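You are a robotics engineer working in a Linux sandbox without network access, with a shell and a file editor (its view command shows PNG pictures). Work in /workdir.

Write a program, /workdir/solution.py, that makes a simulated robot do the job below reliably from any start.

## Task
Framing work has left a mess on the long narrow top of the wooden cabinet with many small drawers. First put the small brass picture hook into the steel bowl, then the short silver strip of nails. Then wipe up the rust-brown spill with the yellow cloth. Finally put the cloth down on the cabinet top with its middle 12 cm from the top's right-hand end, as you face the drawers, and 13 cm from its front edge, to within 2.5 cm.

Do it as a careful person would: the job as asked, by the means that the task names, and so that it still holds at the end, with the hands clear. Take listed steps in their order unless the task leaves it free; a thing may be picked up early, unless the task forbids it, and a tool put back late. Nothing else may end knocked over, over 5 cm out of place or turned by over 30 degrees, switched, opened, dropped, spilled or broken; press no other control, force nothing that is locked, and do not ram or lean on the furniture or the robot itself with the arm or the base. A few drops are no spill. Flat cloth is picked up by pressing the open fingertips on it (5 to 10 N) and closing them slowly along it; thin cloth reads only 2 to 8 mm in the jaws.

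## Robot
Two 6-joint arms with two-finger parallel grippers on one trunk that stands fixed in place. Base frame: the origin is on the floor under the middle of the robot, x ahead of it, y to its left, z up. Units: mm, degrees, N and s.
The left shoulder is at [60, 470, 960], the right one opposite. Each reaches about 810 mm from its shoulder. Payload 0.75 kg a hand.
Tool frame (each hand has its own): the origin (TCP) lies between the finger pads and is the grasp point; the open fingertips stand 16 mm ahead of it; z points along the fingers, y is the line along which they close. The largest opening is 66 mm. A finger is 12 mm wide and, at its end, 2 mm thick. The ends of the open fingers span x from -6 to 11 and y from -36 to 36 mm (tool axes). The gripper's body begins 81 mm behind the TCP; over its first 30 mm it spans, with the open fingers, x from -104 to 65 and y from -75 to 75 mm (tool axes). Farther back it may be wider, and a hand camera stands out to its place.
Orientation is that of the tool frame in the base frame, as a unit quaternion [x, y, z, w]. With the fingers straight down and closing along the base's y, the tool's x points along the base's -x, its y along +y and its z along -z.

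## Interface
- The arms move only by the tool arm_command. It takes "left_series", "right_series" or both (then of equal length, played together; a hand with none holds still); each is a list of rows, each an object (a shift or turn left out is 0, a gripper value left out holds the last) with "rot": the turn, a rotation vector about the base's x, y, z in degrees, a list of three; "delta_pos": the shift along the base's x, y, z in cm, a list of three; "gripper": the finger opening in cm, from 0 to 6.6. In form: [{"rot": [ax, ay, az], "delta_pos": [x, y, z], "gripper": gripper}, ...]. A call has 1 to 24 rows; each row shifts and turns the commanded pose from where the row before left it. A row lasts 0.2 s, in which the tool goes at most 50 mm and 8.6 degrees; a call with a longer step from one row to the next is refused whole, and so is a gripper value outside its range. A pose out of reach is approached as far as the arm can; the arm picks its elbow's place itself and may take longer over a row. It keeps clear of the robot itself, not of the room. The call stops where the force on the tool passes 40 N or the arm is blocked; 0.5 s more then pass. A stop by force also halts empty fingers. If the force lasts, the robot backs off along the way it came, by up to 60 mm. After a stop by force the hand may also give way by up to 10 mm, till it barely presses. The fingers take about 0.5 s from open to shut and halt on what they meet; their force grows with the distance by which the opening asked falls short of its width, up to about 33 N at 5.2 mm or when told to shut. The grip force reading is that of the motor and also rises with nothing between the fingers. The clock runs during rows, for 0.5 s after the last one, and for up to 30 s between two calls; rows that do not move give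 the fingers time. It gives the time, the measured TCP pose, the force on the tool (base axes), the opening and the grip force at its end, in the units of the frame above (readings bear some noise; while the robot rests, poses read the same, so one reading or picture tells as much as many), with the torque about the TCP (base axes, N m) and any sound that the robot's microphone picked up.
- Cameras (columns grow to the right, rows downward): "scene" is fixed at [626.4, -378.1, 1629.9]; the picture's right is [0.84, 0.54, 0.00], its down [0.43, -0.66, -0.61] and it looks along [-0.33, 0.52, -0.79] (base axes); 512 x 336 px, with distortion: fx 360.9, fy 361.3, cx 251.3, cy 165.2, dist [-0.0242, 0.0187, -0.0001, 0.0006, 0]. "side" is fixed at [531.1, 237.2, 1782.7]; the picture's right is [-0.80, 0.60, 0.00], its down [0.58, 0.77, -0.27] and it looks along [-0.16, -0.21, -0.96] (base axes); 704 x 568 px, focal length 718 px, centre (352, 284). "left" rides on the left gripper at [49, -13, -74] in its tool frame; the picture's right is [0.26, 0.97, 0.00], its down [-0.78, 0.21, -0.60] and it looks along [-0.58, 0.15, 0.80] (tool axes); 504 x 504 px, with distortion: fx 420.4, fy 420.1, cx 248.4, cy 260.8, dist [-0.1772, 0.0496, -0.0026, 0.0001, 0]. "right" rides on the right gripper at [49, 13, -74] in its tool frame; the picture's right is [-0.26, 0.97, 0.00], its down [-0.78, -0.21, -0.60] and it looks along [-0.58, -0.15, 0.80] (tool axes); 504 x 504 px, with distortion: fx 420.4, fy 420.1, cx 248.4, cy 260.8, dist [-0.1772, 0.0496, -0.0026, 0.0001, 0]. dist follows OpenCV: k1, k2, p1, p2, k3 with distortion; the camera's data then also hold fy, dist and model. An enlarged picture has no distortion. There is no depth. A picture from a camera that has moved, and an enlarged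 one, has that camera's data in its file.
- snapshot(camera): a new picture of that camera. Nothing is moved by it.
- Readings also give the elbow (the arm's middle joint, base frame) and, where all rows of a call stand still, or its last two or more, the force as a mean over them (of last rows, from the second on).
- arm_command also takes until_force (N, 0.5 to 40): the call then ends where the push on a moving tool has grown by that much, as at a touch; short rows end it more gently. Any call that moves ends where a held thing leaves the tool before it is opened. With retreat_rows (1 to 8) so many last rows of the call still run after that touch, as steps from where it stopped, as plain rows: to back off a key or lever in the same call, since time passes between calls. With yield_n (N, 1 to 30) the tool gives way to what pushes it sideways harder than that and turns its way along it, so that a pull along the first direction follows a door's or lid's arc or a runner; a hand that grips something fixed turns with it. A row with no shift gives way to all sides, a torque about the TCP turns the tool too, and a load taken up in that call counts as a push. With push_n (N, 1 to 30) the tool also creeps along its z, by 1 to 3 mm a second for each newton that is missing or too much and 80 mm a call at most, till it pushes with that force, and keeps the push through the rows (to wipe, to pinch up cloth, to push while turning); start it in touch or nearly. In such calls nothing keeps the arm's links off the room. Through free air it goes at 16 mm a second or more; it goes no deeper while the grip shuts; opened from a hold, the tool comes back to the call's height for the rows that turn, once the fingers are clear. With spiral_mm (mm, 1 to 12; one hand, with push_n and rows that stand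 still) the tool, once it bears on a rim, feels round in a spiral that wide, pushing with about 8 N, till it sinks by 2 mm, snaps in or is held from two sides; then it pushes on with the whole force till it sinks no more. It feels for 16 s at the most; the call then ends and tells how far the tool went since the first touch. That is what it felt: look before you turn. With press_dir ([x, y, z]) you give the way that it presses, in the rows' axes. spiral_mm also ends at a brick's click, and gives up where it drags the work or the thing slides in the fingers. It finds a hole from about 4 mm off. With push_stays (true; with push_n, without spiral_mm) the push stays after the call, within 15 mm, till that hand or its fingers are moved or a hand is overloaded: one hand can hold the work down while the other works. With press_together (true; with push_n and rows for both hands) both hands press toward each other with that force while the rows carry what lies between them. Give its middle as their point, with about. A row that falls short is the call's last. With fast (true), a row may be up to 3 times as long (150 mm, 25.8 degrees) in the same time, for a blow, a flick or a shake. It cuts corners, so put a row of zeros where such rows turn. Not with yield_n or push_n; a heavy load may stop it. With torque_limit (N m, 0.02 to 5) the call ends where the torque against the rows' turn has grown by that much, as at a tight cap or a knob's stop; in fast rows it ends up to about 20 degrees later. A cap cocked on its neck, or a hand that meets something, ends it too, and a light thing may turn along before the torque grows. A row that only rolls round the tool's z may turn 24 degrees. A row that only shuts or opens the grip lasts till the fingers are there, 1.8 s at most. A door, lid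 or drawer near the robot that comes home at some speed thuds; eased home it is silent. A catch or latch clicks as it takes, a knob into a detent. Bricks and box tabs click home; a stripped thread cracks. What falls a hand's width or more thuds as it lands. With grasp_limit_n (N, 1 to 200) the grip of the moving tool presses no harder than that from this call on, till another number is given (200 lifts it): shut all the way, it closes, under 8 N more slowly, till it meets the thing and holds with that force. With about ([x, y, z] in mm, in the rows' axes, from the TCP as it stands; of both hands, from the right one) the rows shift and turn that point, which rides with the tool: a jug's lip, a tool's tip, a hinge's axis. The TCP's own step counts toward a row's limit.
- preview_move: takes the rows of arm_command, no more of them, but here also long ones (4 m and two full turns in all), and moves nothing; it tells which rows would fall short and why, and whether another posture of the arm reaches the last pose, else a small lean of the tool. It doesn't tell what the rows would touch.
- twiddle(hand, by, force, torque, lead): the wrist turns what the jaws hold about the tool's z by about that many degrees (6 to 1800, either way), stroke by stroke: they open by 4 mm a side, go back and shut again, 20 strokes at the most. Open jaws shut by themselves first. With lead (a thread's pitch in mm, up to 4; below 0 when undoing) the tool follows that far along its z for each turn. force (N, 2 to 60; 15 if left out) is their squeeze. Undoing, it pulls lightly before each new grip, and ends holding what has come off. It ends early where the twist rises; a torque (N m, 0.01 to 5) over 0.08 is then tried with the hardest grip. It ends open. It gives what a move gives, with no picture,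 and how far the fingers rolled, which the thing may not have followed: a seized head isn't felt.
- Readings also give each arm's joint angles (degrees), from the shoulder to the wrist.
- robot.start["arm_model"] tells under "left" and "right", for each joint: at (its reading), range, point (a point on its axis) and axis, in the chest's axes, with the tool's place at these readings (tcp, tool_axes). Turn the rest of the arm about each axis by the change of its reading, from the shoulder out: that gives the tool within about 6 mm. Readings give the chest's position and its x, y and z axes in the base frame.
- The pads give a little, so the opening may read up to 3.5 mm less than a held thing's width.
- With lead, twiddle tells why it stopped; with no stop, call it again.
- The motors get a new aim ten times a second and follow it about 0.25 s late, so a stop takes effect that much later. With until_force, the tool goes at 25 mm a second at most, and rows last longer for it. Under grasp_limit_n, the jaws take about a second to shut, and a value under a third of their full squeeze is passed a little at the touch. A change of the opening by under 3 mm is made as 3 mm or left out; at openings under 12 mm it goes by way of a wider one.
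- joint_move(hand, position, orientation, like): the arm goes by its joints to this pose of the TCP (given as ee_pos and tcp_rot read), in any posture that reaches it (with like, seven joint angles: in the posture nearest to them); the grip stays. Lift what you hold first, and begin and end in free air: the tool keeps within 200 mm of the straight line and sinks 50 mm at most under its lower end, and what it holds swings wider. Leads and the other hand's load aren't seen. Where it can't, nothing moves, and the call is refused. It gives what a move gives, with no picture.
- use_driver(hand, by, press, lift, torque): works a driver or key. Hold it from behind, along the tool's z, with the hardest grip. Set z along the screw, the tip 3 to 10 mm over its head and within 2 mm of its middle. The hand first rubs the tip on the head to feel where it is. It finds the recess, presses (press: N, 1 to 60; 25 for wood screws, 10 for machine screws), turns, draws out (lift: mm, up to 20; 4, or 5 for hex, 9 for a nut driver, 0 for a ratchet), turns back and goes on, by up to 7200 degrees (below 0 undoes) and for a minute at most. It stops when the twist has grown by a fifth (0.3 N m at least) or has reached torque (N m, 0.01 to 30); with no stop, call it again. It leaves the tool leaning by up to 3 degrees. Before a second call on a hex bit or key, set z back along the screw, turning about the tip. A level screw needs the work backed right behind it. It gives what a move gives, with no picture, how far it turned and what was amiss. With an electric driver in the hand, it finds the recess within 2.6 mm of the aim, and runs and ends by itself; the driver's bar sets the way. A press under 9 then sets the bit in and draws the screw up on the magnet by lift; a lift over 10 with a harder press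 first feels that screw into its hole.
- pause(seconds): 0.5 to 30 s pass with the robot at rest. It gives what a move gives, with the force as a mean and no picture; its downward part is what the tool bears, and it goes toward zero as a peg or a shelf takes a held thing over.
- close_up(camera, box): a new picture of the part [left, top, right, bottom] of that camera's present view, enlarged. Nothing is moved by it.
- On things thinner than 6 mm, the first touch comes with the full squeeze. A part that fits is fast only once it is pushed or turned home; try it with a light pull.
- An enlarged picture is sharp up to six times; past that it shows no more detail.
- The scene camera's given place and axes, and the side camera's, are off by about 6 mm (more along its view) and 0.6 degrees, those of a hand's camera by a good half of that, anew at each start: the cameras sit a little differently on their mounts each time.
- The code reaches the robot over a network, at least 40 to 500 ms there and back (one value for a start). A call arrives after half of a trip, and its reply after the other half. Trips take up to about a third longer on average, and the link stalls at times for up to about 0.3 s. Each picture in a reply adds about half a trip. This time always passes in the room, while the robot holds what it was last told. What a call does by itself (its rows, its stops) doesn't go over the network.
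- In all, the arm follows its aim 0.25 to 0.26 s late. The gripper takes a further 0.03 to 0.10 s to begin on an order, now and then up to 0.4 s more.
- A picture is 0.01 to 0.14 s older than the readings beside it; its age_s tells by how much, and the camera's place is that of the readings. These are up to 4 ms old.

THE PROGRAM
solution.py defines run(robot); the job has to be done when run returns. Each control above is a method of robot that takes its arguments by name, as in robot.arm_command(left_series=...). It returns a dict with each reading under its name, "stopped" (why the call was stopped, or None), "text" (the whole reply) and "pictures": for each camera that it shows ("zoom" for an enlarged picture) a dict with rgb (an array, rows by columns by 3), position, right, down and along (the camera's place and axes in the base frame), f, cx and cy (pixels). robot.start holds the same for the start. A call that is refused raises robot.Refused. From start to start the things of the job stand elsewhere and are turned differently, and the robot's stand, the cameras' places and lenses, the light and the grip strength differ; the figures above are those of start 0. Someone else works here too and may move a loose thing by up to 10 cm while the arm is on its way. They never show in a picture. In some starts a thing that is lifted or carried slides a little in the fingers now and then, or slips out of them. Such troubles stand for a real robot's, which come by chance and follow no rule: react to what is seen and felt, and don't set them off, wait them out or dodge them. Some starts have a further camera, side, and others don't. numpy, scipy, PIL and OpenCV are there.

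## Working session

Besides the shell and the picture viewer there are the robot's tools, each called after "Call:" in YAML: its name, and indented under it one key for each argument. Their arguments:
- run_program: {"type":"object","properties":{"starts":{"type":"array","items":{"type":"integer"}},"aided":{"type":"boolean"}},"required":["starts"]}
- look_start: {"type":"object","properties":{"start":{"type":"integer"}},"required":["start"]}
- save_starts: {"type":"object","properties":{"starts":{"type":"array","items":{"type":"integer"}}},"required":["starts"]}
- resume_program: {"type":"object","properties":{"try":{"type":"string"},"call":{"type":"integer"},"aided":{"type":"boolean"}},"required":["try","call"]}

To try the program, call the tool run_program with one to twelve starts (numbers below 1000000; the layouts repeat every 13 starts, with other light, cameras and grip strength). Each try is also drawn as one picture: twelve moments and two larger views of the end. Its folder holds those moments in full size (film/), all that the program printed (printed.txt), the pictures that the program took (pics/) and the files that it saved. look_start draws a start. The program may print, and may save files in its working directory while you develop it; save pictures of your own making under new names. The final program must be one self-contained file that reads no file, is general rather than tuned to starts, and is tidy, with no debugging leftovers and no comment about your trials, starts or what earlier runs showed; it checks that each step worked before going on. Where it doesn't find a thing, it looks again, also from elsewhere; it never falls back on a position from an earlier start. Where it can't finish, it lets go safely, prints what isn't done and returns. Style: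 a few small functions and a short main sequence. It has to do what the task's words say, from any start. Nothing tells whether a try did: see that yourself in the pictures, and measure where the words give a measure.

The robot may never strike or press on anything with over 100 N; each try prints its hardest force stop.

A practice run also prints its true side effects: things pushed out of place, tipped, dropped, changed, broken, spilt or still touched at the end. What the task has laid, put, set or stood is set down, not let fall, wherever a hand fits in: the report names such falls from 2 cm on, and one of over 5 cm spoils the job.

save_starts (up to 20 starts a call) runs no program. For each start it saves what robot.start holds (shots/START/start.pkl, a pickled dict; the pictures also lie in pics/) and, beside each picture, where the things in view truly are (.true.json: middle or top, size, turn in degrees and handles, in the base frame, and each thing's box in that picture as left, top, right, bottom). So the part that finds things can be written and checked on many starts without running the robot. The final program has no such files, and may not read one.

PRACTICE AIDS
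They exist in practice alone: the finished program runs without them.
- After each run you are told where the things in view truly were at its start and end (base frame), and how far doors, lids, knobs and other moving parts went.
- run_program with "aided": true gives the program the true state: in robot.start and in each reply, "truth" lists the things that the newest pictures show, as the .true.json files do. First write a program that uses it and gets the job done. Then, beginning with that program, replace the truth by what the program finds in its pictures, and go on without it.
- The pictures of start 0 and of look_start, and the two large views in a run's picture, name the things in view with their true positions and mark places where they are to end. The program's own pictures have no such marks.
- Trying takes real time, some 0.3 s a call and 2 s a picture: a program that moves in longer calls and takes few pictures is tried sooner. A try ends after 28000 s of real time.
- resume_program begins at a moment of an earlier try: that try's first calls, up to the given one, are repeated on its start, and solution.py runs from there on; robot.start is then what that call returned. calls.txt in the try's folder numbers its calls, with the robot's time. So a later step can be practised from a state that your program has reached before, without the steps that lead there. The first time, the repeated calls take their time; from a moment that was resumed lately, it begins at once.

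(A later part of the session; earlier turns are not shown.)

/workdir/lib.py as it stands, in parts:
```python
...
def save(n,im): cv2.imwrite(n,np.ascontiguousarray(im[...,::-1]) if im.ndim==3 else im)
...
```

Call:
run_program:
  starts: [400,401,402,403,404,405,406,407,408,409,410,411]

```text
start 400: the program ran to its end; ended at 232 s after 130 calls; force stops 0; side effects: none; picture: runs/034_start400/film.png
truly, at the start (base frame, mm): picture hook middle [412.0, 87.0, 865.0], turned 5.0 degrees; weighing bowl middle [487.0, 209.0, 888.0], turned -18.0 degrees; nail strip middle [385.0, 16.0, 863.0], turned 99.0 degrees; chamois cloth middle [493.0, -173.0, 859.0], its own corners [[415.0, -90.0, 864.0], [410.0, -246.0, 859.0], [567.0, -254.0, 860.0], [572.0, -97.0, 859.0]], 100% lying open; glaze library top top [490.0, 450.0, 858.0], turned -90.0 degrees; deep teal drawer middle [447.0, 55.0, 780.0], slid to 0.0 (shut 0.0, open 172.0); deep black drawer middle [447.0, 213.0, 780.0], slid to 0.0 (shut 0.0, open 172.0); deep cream drawer middle [447.0, -103.0, 780.0], slid to 0.0 (shut 0.0, open 172.0); deep grey drawer middle [447.0, -261.0, 780.0], slid to 0.0 (shut 0.0, open 172.0)
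truly, at the end (base frame, mm): picture hook middle [493.0, 229.0, 871.0], turned -31.0 degrees; weighing bowl middle [488.0, 215.0, 888.0], turned -18.0 degrees; nail strip middle [481.0, 203.0, 869.0], turned 148.0 degrees; chamois cloth middle [489.0, -239.0, 863.0], its own corners [[430.0, -152.0, 862.0], [401.0, -305.0, 859.0], [556.0, -321.0, 859.0], [563.0, -166.0, 876.0]], 94% lying open; glaze library top top [490.0, 450.0, 858.0], turned -90.0 degrees; deep teal drawer middle [447.0, 55.0, 780.0], slid to 0.0 (shut 0.0, open 172.0); deep black drawer middle [447.0, 213.0, 780.0], slid to 0.0 (shut 0.0, open 172.0); deep grey drawer middle [447.0, -261.0, 780.0], slid to 0.0 (shut 0.0, open 172.0); deep cream drawer middle [447.0, -103.0, 780.0], slid to 0.0 (shut 0.0, open 172.0)
truly, parts that move: deep teal drawer slides from 0 (shut) to 172 (open) mm: 0 at the start, 0 to 0 on the way, 0 at the end; deep black drawer slides from 0 (shut) to 172 (open) mm: 0 at the start, 0 to 0 on the way, 0 at the end; deep cream drawer slides from 0 (shut) to 172 (open) mm: 0 at the start, 0 to 0 on the way, 0 at the end; deep grey drawer slides from 0 (shut) to 172 (open) mm: 0 at the start, 0 to 0 on the way, 0 at the end; mid grey drawer slides from 0 (shut) to 172 (open) mm: 0 at the start, 0 to 0 on the way, 0 at the end; mid cream drawer slides from 0 (shut) to 172 (open) mm: 0 at the start, 0 to 0 on the way, 0 at the end; soft grey drawer slides from 0 (shut) to 172 (open) mm: 0 at the start, 0 to 0 on the way, 0 at the end; mid teal drawer slides from 0 (shut) to 172 (open) mm: 0 at the start, 0 to 0 on the way, 0 at the end
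All done.

start 401: the program ran to its end; ended at 178 s after 114 calls; force stops 0; side effects: none; picture: runs/034_start401/film.png
truly, at the start (base frame, mm): picture hook middle [451.0, 78.0, 865.0], turned 65.0 degrees; weighing bowl middle [433.0, 255.0, 888.0], turned -166.0 degrees; nail strip middle [386.0, 107.0, 863.0], turned -125.0 degrees; chamois cloth middle [493.0, -173.0, 859.0], its own corners [[415.0, -90.0, 864.0], [410.0, -246.0, 859.0], [567.0, -254.0, 860.0], [572.0, -97.0, 859.0]], 100% lying open; glaze library top top [490.0, 450.0, 858.0], turned -90.0 degrees; deep cream drawer middle [447.0, -103.0, 780.0], slid to 0.0 (shut 0.0, open 172.0); deep teal drawer middle [447.0, 55.0, 780.0], slid to 0.0 (shut 0.0, open 172.0); deep black drawer middle [447.0, 213.0, 780.0], slid to 0.0 (shut 0.0, open 172.0); deep grey drawer middle [447.0, -261.0, 780.0], slid to 0.0 (shut 0.0, open 172.0)
truly, at the end (base frame, mm): picture hook middle [434.0, 267.0, 871.0], turned 150.0 degrees; weighing bowl middle [426.0, 253.0, 888.0], turned -167.0 degrees; nail strip middle [419.0, 248.0, 869.0], turned -31.0 degrees; chamois cloth middle [493.0, -244.0, 861.0], its own corners [[432.0, -153.0, 863.0], [402.0, -307.0, 859.0], [557.0, -331.0, 860.0], [575.0, -175.0, 859.0]], 100% lying open; glaze library top top [490.0, 450.0, 858.0], turned -90.0 degrees; deep teal drawer middle [447.0, 55.0, 780.0], slid to 0.0 (shut 0.0, open 172.0); deep black drawer middle [447.0, 213.0, 780.0], slid to 0.0 (shut 0.0, open 172.0); deep grey drawer middle [447.0, -261.0, 780.0], slid to 0.0 (shut 0.0, open 172.0); deep cream drawer middle [447.0, -103.0, 780.0], slid to 0.0 (shut 0.0, open 172.0); deep red drawer middle [447.0, 371.0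, 780.0], slid to 0.0 (shut 0.0, open 172.0); mid teal drawer middle [447.0, 55.0, 687.0], slid to 0.0 (shut 0.0, open 172.0)
truly, parts that move: deep cream drawer slides from 0 (shut) to 172 (open) mm: 0 at the start, 0 to 0 on the way, 0 at the end; deep teal drawer slides from 0 (shut) to 172 (open) mm: 0 at the start, 0 to 0 on the way, 0 at the end; deep black drawer slides from 0 (shut) to 172 (open) mm: 0 at the start, 0 to 0 on the way, 0 at the end; deep grey drawer slides from 0 (shut) to 172 (open) mm: 0 at the start, 0 to 0 on the way, 0 at the end; mid grey drawer slides from 0 (shut) to 172 (open) mm: 0 at the start, 0 to 0 on the way, 0 at the end; mid cream drawer slides from 0 (shut) to 172 (open) mm: 0 at the start, 0 to 0 on the way, 0 at the end; soft grey drawer slides from 0 (shut) to 172 (open) mm: 0 at the start, 0 to 0 on the way, 0 at the end; mid teal drawer slides from 0 (shut) to 172 (open) mm: 0 at the start, 0 to 0 on the way, 0 at the end
All done.

start 402: the program ran to its end; ended at 181 s after 120 calls; force stops 0; side effects: none; picture: runs/034_start402/film.png
truly, at the start (base frame, mm): picture hook middle [425.0, -36.0, 865.0], turned 146.0 degrees; weighing bowl middle [416.0, 211.0, 888.0], turned -179.0 degrees; nail strip middle [400.0, 25.0, 863.0], turned 17.0 degrees; chamois cloth middle [493.0, -173.0, 859.0], its own corners [[415.0, -90.0, 864.0], [410.0, -246.0, 859.0], [567.0, -254.0, 860.0], [572.0, -96.0, 859.0]], 100% lying open; glaze library top top [490.0, 450.0, 858.0], turned -90.0 degrees; deep cream drawer middle [447.0, -103.0, 780.0], slid to 0.0 (shut 0.0, open 172.0); deep teal drawer middle [447.0, 55.0, 780.0], slid to 0.0 (shut 0.0, open 172.0); deep grey drawer middle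 [447.0, -261.0, 780.0], slid to 0.0 (shut 0.0, open 172.0); deep black drawer middle [447.0, 213.0, 780.0], slid to 0.0 (shut 0.0, open 172.0); mid cream drawer middle [447.0, -103.0, 687.0], slid to 0.0 (shut 0.0, open 172.0); mid teal drawer middle [447.0, 55.0, 687.0], slid to 0.0 (shut 0.0, open 172.0); mid grey drawer middle [447.0, -261.0, 687.0], slid to 0.0 (shut 0.0, open 172.0)
truly, at the end (base frame, mm): picture hook middle [422.0, 222.0, 871.0], turned 142.0 degrees; weighing bowl middle [419.0, 215.0, 888.0], turned -180.0 degrees; nail strip middle [410.0, 210.0, 869.0], turned -37.0 degrees; chamois cloth middle [495.0, -240.0, 864.0], its own corners [[426.0, -156.0, 862.0], [414.0, -311.0, 859.0], [568.0, -315.0, 861.0], [559.0, -164.0, 889.0]], 93% lying open; glaze library top top [490.0, 450.0, 858.0], turned -90.0 degrees; deep teal drawer middle [447.0, 55.0, 780.0], slid to 0.0 (shut 0.0, open 172.0); deep black drawer middle [447.0, 213.0, 780.0], slid to 0.0 (shut 0.0, open 172.0); deep grey drawer middle [447.0, -261.0, 780.0], slid to 0.0 (shut 0.0, open 172.0); deep cream drawer middle [447.0, -103.0, 780.0], slid to 0.0 (shut 0.0, open 172.0); deep red drawer middle [447.0, 371.0, 780.0], slid to 0.0 (shut 0.0, open 172.0)
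truly, parts that move: deep cream drawer slides from 0 (shut) to 172 (open) mm: 0 at the start, 0 to 0 on the way, 0 at the end; deep teal drawer slides from 0 (shut) to 172 (open) mm: 0 at the start, 0 to 0 on the way, 0 at the end; deep grey drawer slides from 0 (shut) to 172 (open) mm: 0 at the start, 0 to 0 on the way, 0 at the end; deep black drawer slides from 0 (shut) to 172 (open) mm: 0 at the start, 0 to 0 on the way, 0 at the end; mid cream drawer slides from 0 (shut) to 172 (open) mm: 0 at the start, 0 to 0 on the way, 0 at the end; mid teal drawer slides from 0 (shut) to 172 (open) mm: 0 at the start, 0 to 0 on the way, 0 at the end; mid grey drawer slides from 0 (shut) to 172 (open) mm: 0 at the start, 0 to 0 on the way, 0 at the end; soft grey drawer slides from 0 (shut) to 172 (open) mm: 0 at the start, 0 to 0 on the way, 0 at the end
All done.

start 403: the program ran to its end; ended at 275 s after 157 calls; force stops 0; side effects: none; picture: runs/034_start403/film.png
truly, at the start (base frame, mm): picture hook middle [386.0, 118.0, 865.0], turned -131.0 degrees; weighing bowl middle [523.0, 264.0, 888.0], turned -70.0 degrees; nail strip middle [441.0, 110.0, 863.0], turned 78.0 degrees; chamois cloth middle [493.0, -123.0, 859.0], its own corners [[415.0, -40.0, 864.0], [410.0, -196.0, 859.0], [567.0, -204.0, 860.0], [572.0, -47.0, 859.0]], 100% lying open; glaze library top top [490.0, 500.0, 858.0], turned -90.0 degrees; deep cream drawer middle [447.0, -53.0, 780.0], slid to 0.0 (shut 0.0, open 172.0); deep teal drawer middle [447.0, 105.0, 780.0], slid to 0.0 (shut 0.0, open 172.0); deep grey drawer middle [447.0, -211.0, 780.0], slid to 0.0 (shut 0.0, open 172.0); deep black drawer middle [447.0, 263.0, 780.0], slid to 0.0 (shut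 0.0, open 172.0)
truly, at the end (base frame, mm): picture hook middle [526.0, 282.0, 871.0], turned 155.0 degrees; weighing bowl middle [524.0, 267.0, 888.0], turned -72.0 degrees; nail strip middle [517.0, 258.0, 869.0], turned 156.0 degrees; chamois cloth middle [490.0, -190.0, 864.0], its own corners [[442.0, -99.0, 863.0], [396.0, -248.0, 859.0], [550.0, -274.0, 859.0], [567.0, -122.0, 881.0]], 92% lying open; glaze library top top [490.0, 500.0, 858.0], turned -90.0 degrees; deep teal drawer middle [447.0, 105.0, 780.0], slid to 0.0 (shut 0.0, open 172.0); deep grey drawer middle [447.0, -211.0, 780.0], slid to 0.0 (shut 0.0, open 172.0); deep black drawer middle [447.0, 263.0, 780.0], slid to 0.0 (shut 0.0, open 172.0); deep cream drawer middle [447.0, -53.0, 780.0], slid to 0.0 (shut 0.0, open 172.0)
truly, parts that move: deep cream drawer slides from 0 (shut) to 172 (open) mm: 0 at the start, 0 to 0 on the way, 0 at the end; deep teal drawer slides from 0 (shut) to 172 (open) mm: 0 at the start, 0 to 0 on the way, 0 at the end; deep grey drawer slides from 0 (shut) to 172 (open) mm: 0 at the start, 0 to 0 on the way, 0 at the end; deep black drawer slides from 0 (shut) to 172 (open) mm: 0 at the start, 0 to 0 on the way, 0 at the end; mid grey drawer slides from 0 (shut) to 172 (open) mm: 0 at the start, 0 to 0 on the way, 0 at the end; mid cream drawer slides from 0 (shut) to 172 (open) mm: 0 at the start, 0 to 0 on the way, 0 at the end; mid teal drawer slides from 0 (shut) to 172 (open) mm: 0 at the start, 0 to 0 on the way, 0 at the end; mid black drawer slides from 0 (shut) to 172 (open) mm: 0 at the start, 0 to 0 on the way, 0 at the end
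All done.

start 404: the program ran to its end; ended at 247 s after 145 calls; force stops 0; side effects: none; picture: runs/034_start404/film.png
truly, at the start (base frame, mm): picture hook middle [473.0, 122.0, 865.0], turned 140.0 degrees; weighing bowl middle [577.0, 275.0, 888.0], turned 91.0 degrees; nail strip middle [423.0, 54.0, 863.0], turned -111.0 degrees; chamois cloth middle [543.0, -123.0, 859.0], its own corners [[465.0, -40.0, 864.0], [460.0, -196.0, 859.0], [617.0, -204.0, 860.0], [622.0, -47.0, 859.0]], 100% lying open; glaze library top top [540.0, 500.0, 858.0], turned -90.0 degrees; deep cream drawer middle [497.0, -53.0, 780.0], slid to 0.0 (shut 0.0, open 172.0); deep grey drawer middle [497.0, -211.0, 780.0], slid to 0.0 (shut 0.0, open 172.0); deep teal drawer middle [497.0, 105.0, 780.0], slid to 0.0 (shut 0.0, open 172.0); deep black drawer middle [497.0, 263.0, 780.0], slid to 0.0 (shut 0.0, open 172.0)
truly, at the end (base frame, mm): picture hook middle [565.0, 284.0, 871.0], turned 162.0 degrees; weighing bowl middle [565.0, 270.0, 888.0], turned 94.0 degrees; nail strip middle [564.0, 265.0, 869.0], turned -23.0 degrees; chamois cloth middle [543.0, -191.0, 861.0], its own corners [[442.0, -145.0, 865.0], [498.0, -290.0, 859.0], [642.0, -232.0, 862.0], [575.0, -90.0, 859.0]], 98% lying open; glaze library top top [540.0, 500.0, 858.0], turned -90.0 degrees; deep teal drawer middle [497.0, 105.0, 780.0], slid to 0.0 (shut 0.0, open 172.0); deep grey drawer middle [497.0, -211.0, 780.0], slid to 0.0 (shut 0.0, open 172.0); deep cream drawer middle [497.0, -53.0, 780.0], slid to 0.0 (shut 0.0, open 172.0); deep black drawer middle [497.0, 263.0, 780.0], slid to 0.0 (shut 0.0, open 172.0)
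truly, parts that move: deep cream drawer slides from 0 (shut) to 172 (open) mm: 0 at the start, 0 to 0 on the way, 0 at the end; deep grey drawer slides from 0 (shut) to 172 (open) mm: 0 at the start, 0 to 0 on the way, 0 at the end; deep teal drawer slides from 0 (shut) to 172 (open) mm: 0 at the start, 0 to 0 on the way, 0 at the end; deep black drawer slides from 0 (shut) to 172 (open) mm: 0 at the start, 0 to 0 on the way, 0 at the end; mid grey drawer slides from 0 (shut) to 172 (open) mm: 0 at the start, 0 to 0 on the way, 0 at the end; mid cream drawer slides from 0 (shut) to 172 (open) mm: 0 at the start, 0 to 0 on the way, 0 at the end; mid teal drawer slides from 0 (shut) to 172 (open) mm: 0 at the start, 0 to 0 on the way, 0 at the end; mid black drawer slides from 0 (shut) to 172 (open) mm: 0 at the start, 0 to 0 on the way, 0 at the end
All done.

start 405: the program ran to its end; ended at 220 s after 115 calls; force stops 0; side effects: none; picture: runs/034_start405/film.png
truly, at the start (base frame, mm): picture hook middle [417.0, 108.0, 865.0], turned 178.0 degrees; weighing bowl middle [431.0, 312.0, 888.0], turned 93.0 degrees; nail strip middle [460.0, 9.0, 863.0], turned -180.0 degrees; chamois cloth middle [493.0, -123.0, 859.0], its own corners [[415.0, -40.0, 864.0], [410.0, -196.0, 859.0], [567.0, -204.0, 860.0], [572.0, -47.0, 859.0]], 100% lying open; glaze library top top [490.0, 500.0, 858.0], turned -90.0 degrees; deep cream drawer middle [447.0, -53.0, 780.0], slid to 0.0 (shut 0.0, open 172.0); deep grey drawer middle [447.0, -211.0, 780.0], slid to 0.0 (shut 0.0, open 172.0); deep teal drawer middle [447.0, 105.0, 780.0], slid to 0.0 (shut 0.0, open 172.0); deep black drawer middle [447.0, 263.0, 780.0], slid to 0.0 (shut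 0.0, open 172.0); mid cream drawer middle [447.0, -53.0, 687.0], slid to 0.0 (shut 0.0, open 172.0)
truly, at the end (base frame, mm): picture hook middle [432.0, 322.0, 871.0], turned 158.0 degrees; weighing bowl middle [429.0, 305.0, 888.0], turned 93.0 degrees; nail strip middle [417.0, 302.0, 869.0], turned 156.0 degrees; chamois cloth middle [485.0, -194.0, 862.0], its own corners [[419.0, -110.0, 861.0], [393.0, -251.0, 869.0], [540.0, -284.0, 859.0], [573.0, -131.0, 859.0]], 96% lying open; glaze library top top [490.0, 500.0, 858.0], turned -90.0 degrees; deep teal drawer middle [447.0, 105.0, 780.0], slid to 0.0 (shut 0.0, open 172.0); deep black drawer middle [447.0, 263.0, 780.0], slid to 0.0 (shut 0.0, open 172.0); deep grey drawer middle [447.0, -211.0, 780.0], slid to 0.0 (shut 0.0, open 172.0); deep cream drawer middle [447.0, -53.0, 780.0], slid to 0.0 (shut 0.0, open 172.0); mid teal drawer middle [447.0, 105.0, 687.0], slid to 0.0 (shut 0.0, open 172.0)
truly, parts that move: deep cream drawer slides from 0 (shut) to 172 (open) mm: 0 at the start, 0 to 0 on the way, 0 at the end; deep grey drawer slides from 0 (shut) to 172 (open) mm: 0 at the start, 0 to 0 on the way, 0 at the end; deep teal drawer slides from 0 (shut) to 172 (open) mm: 0 at the start, 0 to 0 on the way, 0 at the end; deep black drawer slides from 0 (shut) to 172 (open) mm: 0 at the start, 0 to 0 on the way, 0 at the end; mid cream drawer slides from 0 (shut) to 172 (open) mm: 0 at the start, 0 to 0 on the way, 0 at the end; mid grey drawer slides from 0 (shut) to 172 (open) mm: 0 at the start, 0 to 0 on the way, 0 at the end; mid teal drawer slides from 0 (shut) to 172 (open) mm: 0 at the start, 0 to 0 on the way, 0 at the end; mid black drawer slides from 0 (shut) to 172 (open) mm: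 0 at the start, 0 to 0 on the way, 0 at the end
All done.

start 406: the program ran to its end; ended at 246 s after 139 calls; force stops 0; side effects: none; picture: runs/034_start406/film.png
truly, at the start (base frame, mm): picture hook middle [465.0, 173.0, 865.0], turned 0.0 degrees; weighing bowl middle [476.0, 282.0, 888.0], turned -44.0 degrees; nail strip middle [481.0, 12.0, 863.0], turned -57.0 degrees; chamois cloth middle [543.0, -123.0, 859.0], its own corners [[465.0, -40.0, 864.0], [460.0, -196.0, 859.0], [617.0, -204.0, 860.0], [622.0, -46.0, 859.0]], 100% lying open; glaze library top top [540.0, 500.0, 858.0], turned -90.0 degrees; deep teal drawer middle [497.0, 105.0, 780.0], slid to 0.0 (shut 0.0, open 172.0); deep black drawer middle [497.0, 263.0, 780.0], slid to 0.0 (shut 0.0, open 172.0); deep cream drawer middle [497.0, -53.0, 780.0], slid to 0.0 (shut 0.0, open 172.0); deep grey drawer middle [497.0, -211.0, 780.0], slid to 0.0 (shut 0.0, open 172.0)
truly, at the end (base frame, mm): picture hook middle [479.0, 300.0, 871.0], turned -19.0 degrees; weighing bowl middle [475.0, 284.0, 888.0], turned -44.0 degrees; nail strip middle [466.0, 277.0, 869.0], turned -27.0 degrees; chamois cloth middle [541.0, -191.0, 863.0], its own corners [[477.0, -105.0, 863.0], [455.0, -259.0, 859.0], [611.0, -271.0, 859.0], [613.0, -117.0, 875.0]], 95% lying open; glaze library top top [540.0, 500.0, 858.0], turned -90.0 degrees; deep teal drawer middle [497.0, 105.0, 780.0], slid to 0.0 (shut 0.0, open 172.0); deep grey drawer middle [497.0, -211.0, 780.0], slid to 0.0 (shut 0.0, open 172.0); deep black drawer middle [497.0, 263.0, 780.0], slid to 0.0 (shut 0.0, open 172.0); deep cream drawer middle [497.0, -53.0, 780.0], slid to 0.0 (shut 0.0, open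 172.0)
truly, parts that move: deep teal drawer slides from 0 (shut) to 172 (open) mm: 0 at the start, 0 to 0 on the way, 0 at the end; deep black drawer slides from 0 (shut) to 172 (open) mm: 0 at the start, 0 to 0 on the way, 0 at the end; deep cream drawer slides from 0 (shut) to 172 (open) mm: 0 at the start, 0 to 0 on the way, 0 at the end; deep grey drawer slides from 0 (shut) to 172 (open) mm: 0 at the start, 0 to 0 on the way, 0 at the end; mid grey drawer slides from 0 (shut) to 172 (open) mm: 0 at the start, 0 to 0 on the way, 0 at the end; mid cream drawer slides from 0 (shut) to 172 (open) mm: 0 at the start, 0 to 0 on the way, 0 at the end; mid teal drawer slides from 0 (shut) to 172 (open) mm: 0 at the start, 0 to 0 on the way, 0 at the end; mid black drawer slides from 0 (shut) to 172 (open) mm: 0 at the start, 0 to 0 on the way, 0 at the end
All done.

start 407: the program ran to its end; ended at 189 s after 114 calls; force stops 0; side effects: none; picture: runs/034_start407/film.png
truly, at the start (base frame, mm): picture hook middle [435.0, 77.0, 865.0], turned 149.0 degrees; weighing bowl middle [469.0, 208.0, 888.0], turned -136.0 degrees; nail strip middle [403.0, 9.0, 863.0], turned -156.0 degrees; chamois cloth middle [493.0, -173.0, 859.0], its own corners [[415.0, -90.0, 864.0], [410.0, -246.0, 859.0], [567.0, -254.0, 860.0], [572.0, -97.0, 859.0]], 100% lying open; glaze library top top [490.0, 450.0, 858.0], turned -90.0 degrees; deep teal drawer middle [447.0, 55.0, 780.0], slid to 0.0 (shut 0.0, open 172.0); deep black drawer middle [447.0, 213.0, 780.0], slid to 0.0 (shut 0.0, open 172.0); deep cream drawer middle [447.0, -103.0, 780.0], slid to 0.0 (shut 0.0, open 172.0); deep grey drawer middle [447.0, -261.0, 780.0], slid to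 0.0 (shut 0.0, open 172.0)
truly, at the end (base frame, mm): picture hook middle [471.0, 224.0, 871.0], turned 146.0 degrees; weighing bowl middle [465.0, 207.0, 888.0], turned -136.0 degrees; nail strip middle [460.0, 198.0, 869.0], turned 146.0 degrees; chamois cloth middle [499.0, -236.0, 861.0], its own corners [[425.0, -155.0, 861.0], [415.0, -307.0, 859.0], [571.0, -316.0, 859.0], [575.0, -159.0, 859.0]], 100% lying open; glaze library top top [490.0, 450.0, 858.0], turned -90.0 degrees; deep teal drawer middle [447.0, 55.0, 780.0], slid to 0.0 (shut 0.0, open 172.0); deep black drawer middle [447.0, 213.0, 780.0], slid to 0.0 (shut 0.0, open 172.0); deep grey drawer middle [447.0, -261.0, 780.0], slid to 0.0 (shut 0.0, open 172.0); deep cream drawer middle [447.0, -103.0, 780.0], slid to 0.0 (shut 0.0, open 172.0); deep red drawer middle [447.0, 371.0, 780.0], slid to 0.0 (shut 0.0, open 172.0); mid teal drawer middle [447.0, 55.0, 687.0], slid to 0.0 (shut 0.0, open 172.0)
truly, parts that move: deep teal drawer slides from 0 (shut) to 172 (open) mm: 0 at the start, 0 to 0 on the way, 0 at the end; deep black drawer slides from 0 (shut) to 172 (open) mm: 0 at the start, 0 to 0 on the way, 0 at the end; deep cream drawer slides from 0 (shut) to 172 (open) mm: 0 at the start, 0 to 0 on the way, 0 at the end; deep grey drawer slides from 0 (shut) to 172 (open) mm: 0 at the start, 0 to 0 on the way, 0 at the end; mid grey drawer slides from 0 (shut) to 172 (open) mm: 0 at the start, 0 to 0 on the way, 0 at the end; mid cream drawer slides from 0 (shut) to 172 (open) mm: 0 at the start, 0 to 0 on the way, 0 at the end; soft grey drawer slides from 0 (shut) to 172 (open) mm: 0 at the start, 0 to 0 on the way, 0 at the end; deep red drawer slides from 0 (shut) to 172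 (open) mm: 0 at the start, 0 to 0 on the way, 0 at the end
All done.

start 408: the program ran to its end; ended at 211 s after 130 calls; force stops 0; side effects: none; picture: runs/034_start408/film.png
truly, at the start (base frame, mm): picture hook middle [380.0, 231.0, 865.0], turned 40.0 degrees; weighing bowl middle [533.0, 204.0, 888.0], turned -17.0 degrees; nail strip middle [386.0, -9.0, 863.0], turned 50.0 degrees; chamois cloth middle [493.0, -123.0, 859.0], its own corners [[415.0, -40.0, 864.0], [410.0, -196.0, 859.0], [567.0, -204.0, 860.0], [572.0, -47.0, 859.0]], 100% lying open; glaze library top top [490.0, 500.0, 858.0], turned -90.0 degrees; deep cream drawer middle [447.0, -53.0, 780.0], slid to 0.0 (shut 0.0, open 172.0); deep grey drawer middle [447.0, -211.0, 780.0], slid to 0.0 (shut 0.0, open 172.0); deep black drawer middle [447.0, 263.0, 780.0], slid to 0.0 (shut 0.0, open 172.0); deep teal drawer middle [447.0, 105.0, 780.0], slid to 0.0 (shut 0.0, open 172.0); mid cream drawer middle [447.0, -53.0, 687.0], slid to 0.0 (shut 0.0, open 172.0)
truly, at the end (base frame, mm): picture hook middle [546.0, 228.0, 871.0], turned -29.0 degrees; weighing bowl middle [539.0, 212.0, 888.0], turned -16.0 degrees; nail strip middle [547.0, 201.0, 869.0], turned 150.0 degrees; chamois cloth middle [487.0, -191.0, 862.0], its own corners [[423.0, -103.0, 862.0], [399.0, -256.0, 859.0], [554.0, -274.0, 859.0], [564.0, -120.0, 876.0]], 97% lying open; glaze library top top [490.0, 500.0, 858.0], turned -90.0 degrees; deep teal drawer middle [447.0, 105.0, 780.0], slid to 0.0 (shut 0.0, open 172.0); deep black drawer middle [447.0, 263.0, 780.0], slid to 0.0 (shut 0.0, open 172.0); deep cream drawer middle [447.0, -53.0, 780.0], slid to 0.0 (shut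 0.0, open 172.0); deep grey drawer middle [447.0, -211.0, 780.0], slid to 0.0 (shut 0.0, open 172.0); mid teal drawer middle [447.0, 105.0, 687.0], slid to 0.0 (shut 0.0, open 172.0)
truly, parts that move: deep cream drawer slides from 0 (shut) to 172 (open) mm: 0 at the start, 0 to 0 on the way, 0 at the end; deep grey drawer slides from 0 (shut) to 172 (open) mm: 0 at the start, 0 to 0 on the way, 0 at the end; deep black drawer slides from 0 (shut) to 172 (open) mm: 0 at the start, 0 to 0 on the way, 0 at the end; deep teal drawer slides from 0 (shut) to 172 (open) mm: 0 at the start, 0 to 0 on the way, 0 at the end; mid cream drawer slides from 0 (shut) to 172 (open) mm: 0 at the start, 0 to 0 on the way, 0 at the end; mid grey drawer slides from 0 (shut) to 172 (open) mm: 0 at the start, 0 to 0 on the way, 0 at the end; mid teal drawer slides from 0 (shut) to 172 (open) mm: 0 at the start, 0 to 0 on the way, 0 at the end; mid black drawer slides from 0 (shut) to 172 (open) mm: 0 at the start, 0 to 0 on the way, 0 at the end
All done.

start 409: the program ran to its end; ended at 223 s after 133 calls; force stops 0; side effects: none; picture: runs/034_start409/film.png
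truly, at the start (base frame, mm): picture hook middle [427.0, 187.0, 865.0], turned 27.0 degrees; weighing bowl middle [559.0, 206.0, 888.0], turned 121.0 degrees; nail strip middle [452.0, -72.0, 863.0], turned -22.0 degrees; chamois cloth middle [543.0, -173.0, 859.0], its own corners [[465.0, -90.0, 864.0], [460.0, -246.0, 859.0], [617.0, -254.0, 860.0], [622.0, -97.0, 859.0]], 100% lying open; glaze library top top [540.0, 450.0, 858.0], turned -90.0 degrees; deep cream drawer middle [497.0, -103.0, 780.0], slid to 0.0 (shut 0.0, open 172.0); deep teal drawer middle [497.0, 55.0, 780.0], slid to 0.0 (shut 0.0, open 172.0); deep black drawer middle [497.0, 213.0, 780.0], slid to 0.0 (shut 0.0, open 172.0); deep grey drawer middle [497.0, -261.0, 780.0], slid to 0.0 (shut 0.0, open 172.0)
truly, at the end (base frame, mm): picture hook middle [554.0, 220.0, 871.0], turned -29.0 degrees; weighing bowl middle [554.0, 201.0, 888.0], turned 122.0 degrees; nail strip middle [541.0, 202.0, 869.0], turned -27.0 degrees; chamois cloth middle [541.0, -241.0, 864.0], its own corners [[480.0, -156.0, 863.0], [456.0, -310.0, 859.0], [612.0, -318.0, 859.0], [608.0, -165.0, 880.0]], 92% lying open; glaze library top top [540.0, 450.0, 858.0], turned -90.0 degrees; deep teal drawer middle [497.0, 55.0, 780.0], slid to 0.0 (shut 0.0, open 172.0); deep black drawer middle [497.0, 213.0, 780.0], slid to 0.0 (shut 0.0, open 172.0); deep grey drawer middle [497.0, -261.0, 780.0], slid to 0.0 (shut 0.0, open 172.0); deep cream drawer middle [497.0, -103.0, 780.0], slid to 0.0 (shut 0.0, open 172.0)
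truly, parts that move: deep cream drawer slides from 0 (shut) to 172 (open) mm: 0 at the start, 0 to 0 on the way, 0 at the end; deep teal drawer slides from 0 (shut) to 172 (open) mm: 0 at the start, 0 to 0 on the way, 0 at the end; deep black drawer slides from 0 (shut) to 172 (open) mm: 0 at the start, 0 to 0 on the way, 0 at the end; deep grey drawer slides from 0 (shut) to 172 (open) mm: 0 at the start, 0 to 0 on the way, 0 at the end; mid grey drawer slides from 0 (shut) to 172 (open) mm: 0 at the start, 0 to 0 on the way, 0 at the end; mid cream drawer slides from 0 (shut) to 172 (open) mm: 0 at the start, 0 to 0 on the way, 0 at the end; mid teal drawer slides from 0 (shut) to 172 (open) mm: 0 at the start, 0 to 0 on the way, 0 at the end; mid black drawer slides from 0 (shut) to 172 (open) mm: 0 at the start, 0 to 0 on the way, 0 at the end
All done.

start 410: the program ran to its end; ended at 217 s after 122 calls; force stops 0; side effects: none; picture: runs/034_start410/film.png
truly, at the start (base frame, mm): picture hook middle [394.0, 68.0, 865.0], turned -129.0 degrees; weighing bowl middle [442.0, 223.0, 888.0], turned -142.0 degrees; nail strip middle [444.0, -68.0, 863.0], turned -5.0 degrees; chamois cloth middle [493.0, -173.0, 859.0], its own corners [[415.0, -90.0, 864.0], [410.0, -246.0, 859.0], [567.0, -254.0, 860.0], [572.0, -96.0, 859.0]], 100% lying open; glaze library top top [490.0, 450.0, 858.0], turned -90.0 degrees; deep cream drawer middle [447.0, -103.0, 780.0], slid to 0.0 (shut 0.0, open 172.0); deep grey drawer middle [447.0, -261.0, 780.0], slid to 0.0 (shut 0.0, open 172.0); deep teal drawer middle [447.0, 55.0, 780.0], slid to 0.0 (shut 0.0, open 172.0); deep black drawer middle [447.0, 213.0, 780.0], slid to 0.0 (shut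 0.0, open 172.0); mid cream drawer middle [447.0, -103.0, 687.0], slid to 0.0 (shut 0.0, open 172.0)
truly, at the end (base frame, mm): picture hook middle [446.0, 237.0, 871.0], turned -33.0 degrees; weighing bowl middle [439.0, 227.0, 888.0], turned -142.0 degrees; nail strip middle [438.0, 217.0, 869.0], turned -33.0 degrees; chamois cloth middle [488.0, -244.0, 863.0], its own corners [[416.0, -166.0, 861.0], [404.0, -307.0, 880.0], [546.0, -330.0, 859.0], [572.0, -175.0, 859.0]], 93% lying open; glaze library top top [490.0, 450.0, 858.0], turned -90.0 degrees; deep teal drawer middle [447.0, 55.0, 780.0], slid to 0.0 (shut 0.0, open 172.0); deep black drawer middle [447.0, 213.0, 780.0], slid to 0.0 (shut 0.0, open 172.0); deep grey drawer middle [447.0, -261.0, 780.0], slid to 0.0 (shut 0.0, open 172.0); deep cream drawer middle [447.0, -103.0, 780.0], slid to 0.0 (shut 0.0, open 172.0); deep red drawer middle [447.0, 371.0, 780.0], slid to 0.0 (shut 0.0, open 172.0); mid teal drawer middle [447.0, 55.0, 687.0], slid to 0.0 (shut 0.0, open 172.0)
truly, parts that move: deep cream drawer slides from 0 (shut) to 172 (open) mm: 0 at the start, 0 to 0 on the way, 0 at the end; deep grey drawer slides from 0 (shut) to 172 (open) mm: 0 at the start, 0 to 0 on the way, 0 at the end; deep teal drawer slides from 0 (shut) to 172 (open) mm: 0 at the start, 0 to 0 on the way, 0 at the end; deep black drawer slides from 0 (shut) to 172 (open) mm: 0 at the start, 0 to 0 on the way, 0 at the end; mid cream drawer slides from 0 (shut) to 172 (open) mm: 0 at the start, 0 to 0 on the way, 0 at the end; mid grey drawer slides from 0 (shut) to 172 (open) mm: 0 at the start, 0 to 0 on the way, 0 at the end; soft grey drawer slides from 0 (shut) to 172 (open) mm: 0 at the start, 0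 to 0 on the way, 0 at the end; deep red drawer slides from 0 (shut) to 172 (open) mm: 0 at the start, 0 to 0 on the way, 0 at the end
All done.

start 411: the program ran to its end; ended at 189 s after 110 calls; force stops 0; side effects: none; picture: runs/034_start411/film.png
truly, at the start (base frame, mm): picture hook middle [510.0, 176.0, 865.0], turned 100.0 degrees; weighing bowl middle [520.0, 287.0, 888.0], turned -111.0 degrees; nail strip middle [456.0, 32.0, 863.0], turned 125.0 degrees; chamois cloth middle [543.0, -123.0, 859.0], its own corners [[465.0, -40.0, 864.0], [460.0, -196.0, 859.0], [617.0, -204.0, 860.0], [622.0, -47.0, 859.0]], 100% lying open; glaze library top top [540.0, 500.0, 858.0], turned -90.0 degrees; deep teal drawer middle [497.0, 105.0, 780.0], slid to 0.0 (shut 0.0, open 172.0); deep cream drawer middle [497.0, -53.0, 780.0], slid to 0.0 (shut 0.0, open 172.0); deep grey drawer middle [497.0, -211.0, 780.0], slid to 0.0 (shut 0.0, open 172.0); deep black drawer middle [497.0, 263.0, 780.0], slid to 0.0 (shut 0.0, open 172.0)
truly, at the end (base frame, mm): picture hook middle [512.0, 288.0, 871.0], turned 168.0 degrees; weighing bowl middle [520.0, 287.0, 888.0], turned -111.0 degrees; nail strip middle [512.0, 280.0, 878.0], turned 158.0 degrees; chamois cloth middle [535.0, -190.0, 862.0], its own corners [[466.0, -108.0, 862.0], [447.0, -254.0, 864.0], [593.0, -276.0, 861.0], [620.0, -122.0, 859.0]], 96% lying open; glaze library top top [540.0, 500.0, 858.0], turned -90.0 degrees; deep teal drawer middle [497.0, 105.0, 780.0], slid to 0.0 (shut 0.0, open 172.0); deep grey drawer middle [497.0, -211.0, 780.0], slid to 0.0 (shut 0.0, open 172.0); deep black drawer middle [497.0, 263.0, 780.0], slid to 0.0 (shut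 0.0, open 172.0); deep cream drawer middle [497.0, -53.0, 780.0], slid to 0.0 (shut 0.0, open 172.0)
truly, parts that move: deep teal drawer slides from 0 (shut) to 172 (open) mm: 0 at the start, 0 to 0 on the way, 0 at the end; deep cream drawer slides from 0 (shut) to 172 (open) mm: 0 at the start, 0 to 0 on the way, 0 at the end; deep grey drawer slides from 0 (shut) to 172 (open) mm: 0 at the start, 0 to 0 on the way, 0 at the end; deep black drawer slides from 0 (shut) to 172 (open) mm: 0 at the start, 0 to 0 on the way, 0 at the end; mid grey drawer slides from 0 (shut) to 172 (open) mm: 0 at the start, 0 to 0 on the way, 0 at the end; mid cream drawer slides from 0 (shut) to 172 (open) mm: 0 at the start, 0 to 0 on the way, 0 at the end; mid teal drawer slides from 0 (shut) to 172 (open) mm: 0 at the start, 0 to 0 on the way, 0 at the end; mid black drawer slides from 0 (shut) to 172 (open) mm: 0 at the start, 0 to 0 on the way, 0 at the end
All done.
```

```bash
cd /workdir; cat > dev/final_views.py <<'E'
import sys,glob
from PIL import Image,ImageDraw
run=sys.argv[1]
ds=sorted(glob.glob(f'/workdir/runs/{run}_*'))
W=336
o=Image.new('RGB',(6*W,W*((len(ds)+2)//3)))
for k,d in enumerate(ds):
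    L=sorted(glob.glob(d+'/pics/*_left.png'))
    for j,f in enumerate((L[-2],L[-1])):
        im=Image.open(f).convert('RGB').resize((W,W)); ImageDraw.Draw(im).text((4,4),d[-3:]+' '+f.split('/')[-1],fill=(255,255,255))
        o.paste(im,((k%3*2+j)*W,k//3*W))
o.save('/workdir/v/a.png')
E
python3 dev/final_views.py 034; for d in runs/034_*; do echo $d $(ls $d/pics/*_left.png | wc -l) $(ls $d/pics/*_right.png | wc -l) $(cat $d/printed.txt | head -3); done
```

```text
runs/034_start400 25 8 All done.
runs/034_start401 21 8 All done.
runs/034_start402 24 8 All done.
runs/034_start403 29 9 All done.
runs/034_start404 22 9 All done.
runs/034_start405 21 8 All done.
runs/034_start406 24 9 All done.
runs/034_start407 21 8 All done.
runs/034_start408 24 9 All done.
runs/034_start409 27 8 All done.
runs/034_start410 24 8 All done.
runs/034_start411 21 8 All done.
```

View /workdir/v/a.png

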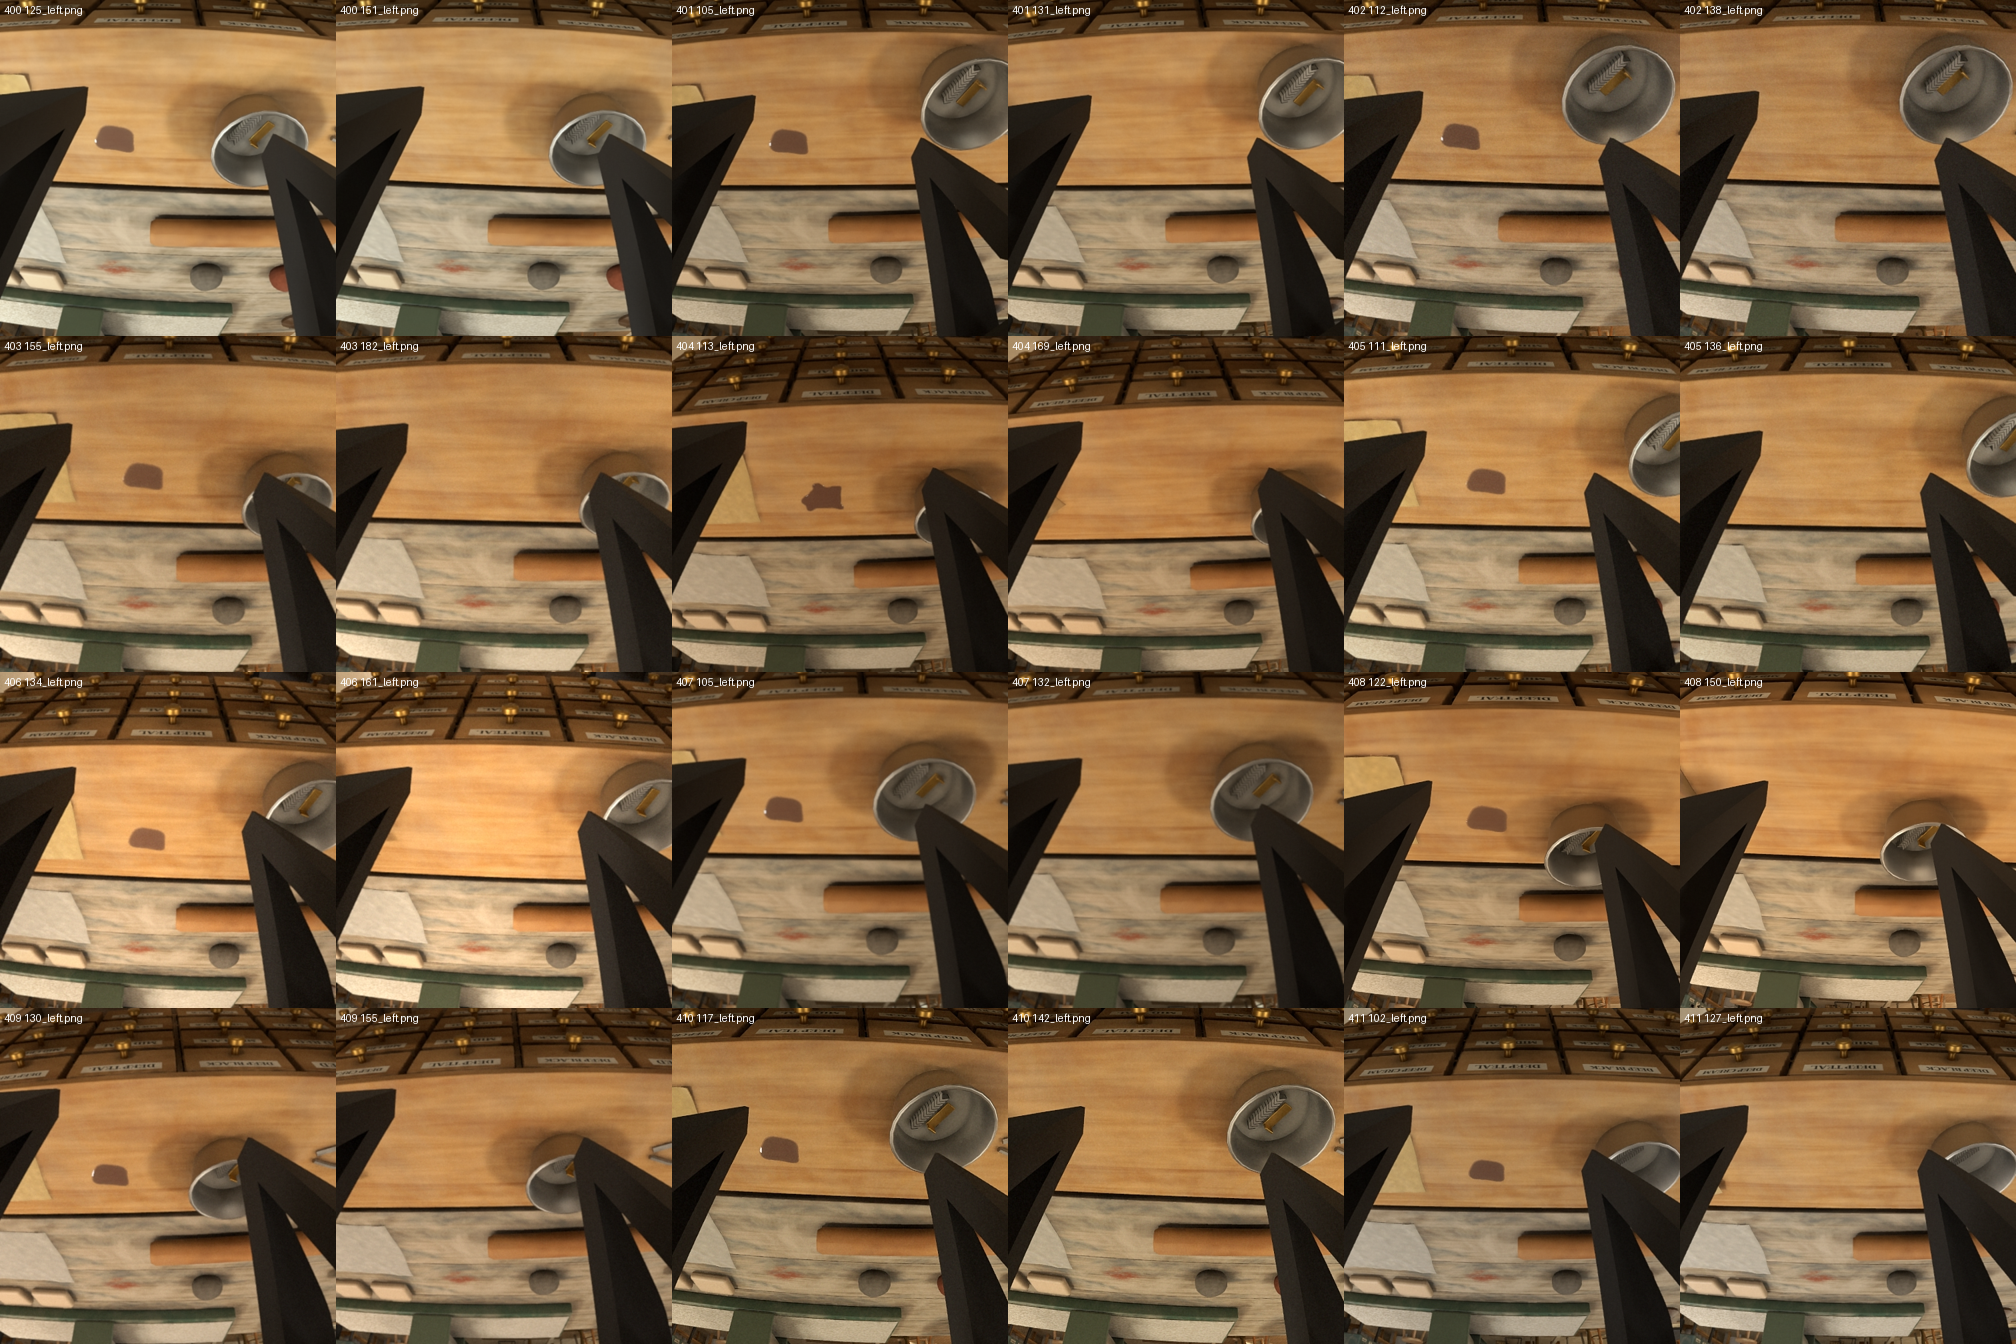

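```bash
cd /workdir; cat > dev/strip.py <<'E'
import sys,glob
from PIL import Image,ImageDraw
W=160; N=12
rows=[]
for d in sys.argv[1:]:
    L=sorted(glob.glob(f'/workdir/runs/{d}/pics/*_left.png'))[6:-2]
    for i in range(0,len(L),N): rows.append((d,L[i:i+N]))
o=Image.new('RGB',(N*W,W*len(rows)))
for r,(d,L) in enumerate(rows):
    for j,f in enumerate(L):
        im=Image.open(f).convert('RGB').resize((W,W),Image.LANCZOS); ImageDraw.Draw(im).text((2,2),d[-3:]+' '+f.split('/')[-1][:3],fill=(255,255,255))
        o.paste(im,(j*W,r*W))
o.save('/workdir/v/a.png')
E
python3 dev/strip.py 034_start400 034_start403 034_start406 034_start408 034_start409 034_start411
```

```text
(no output)
```

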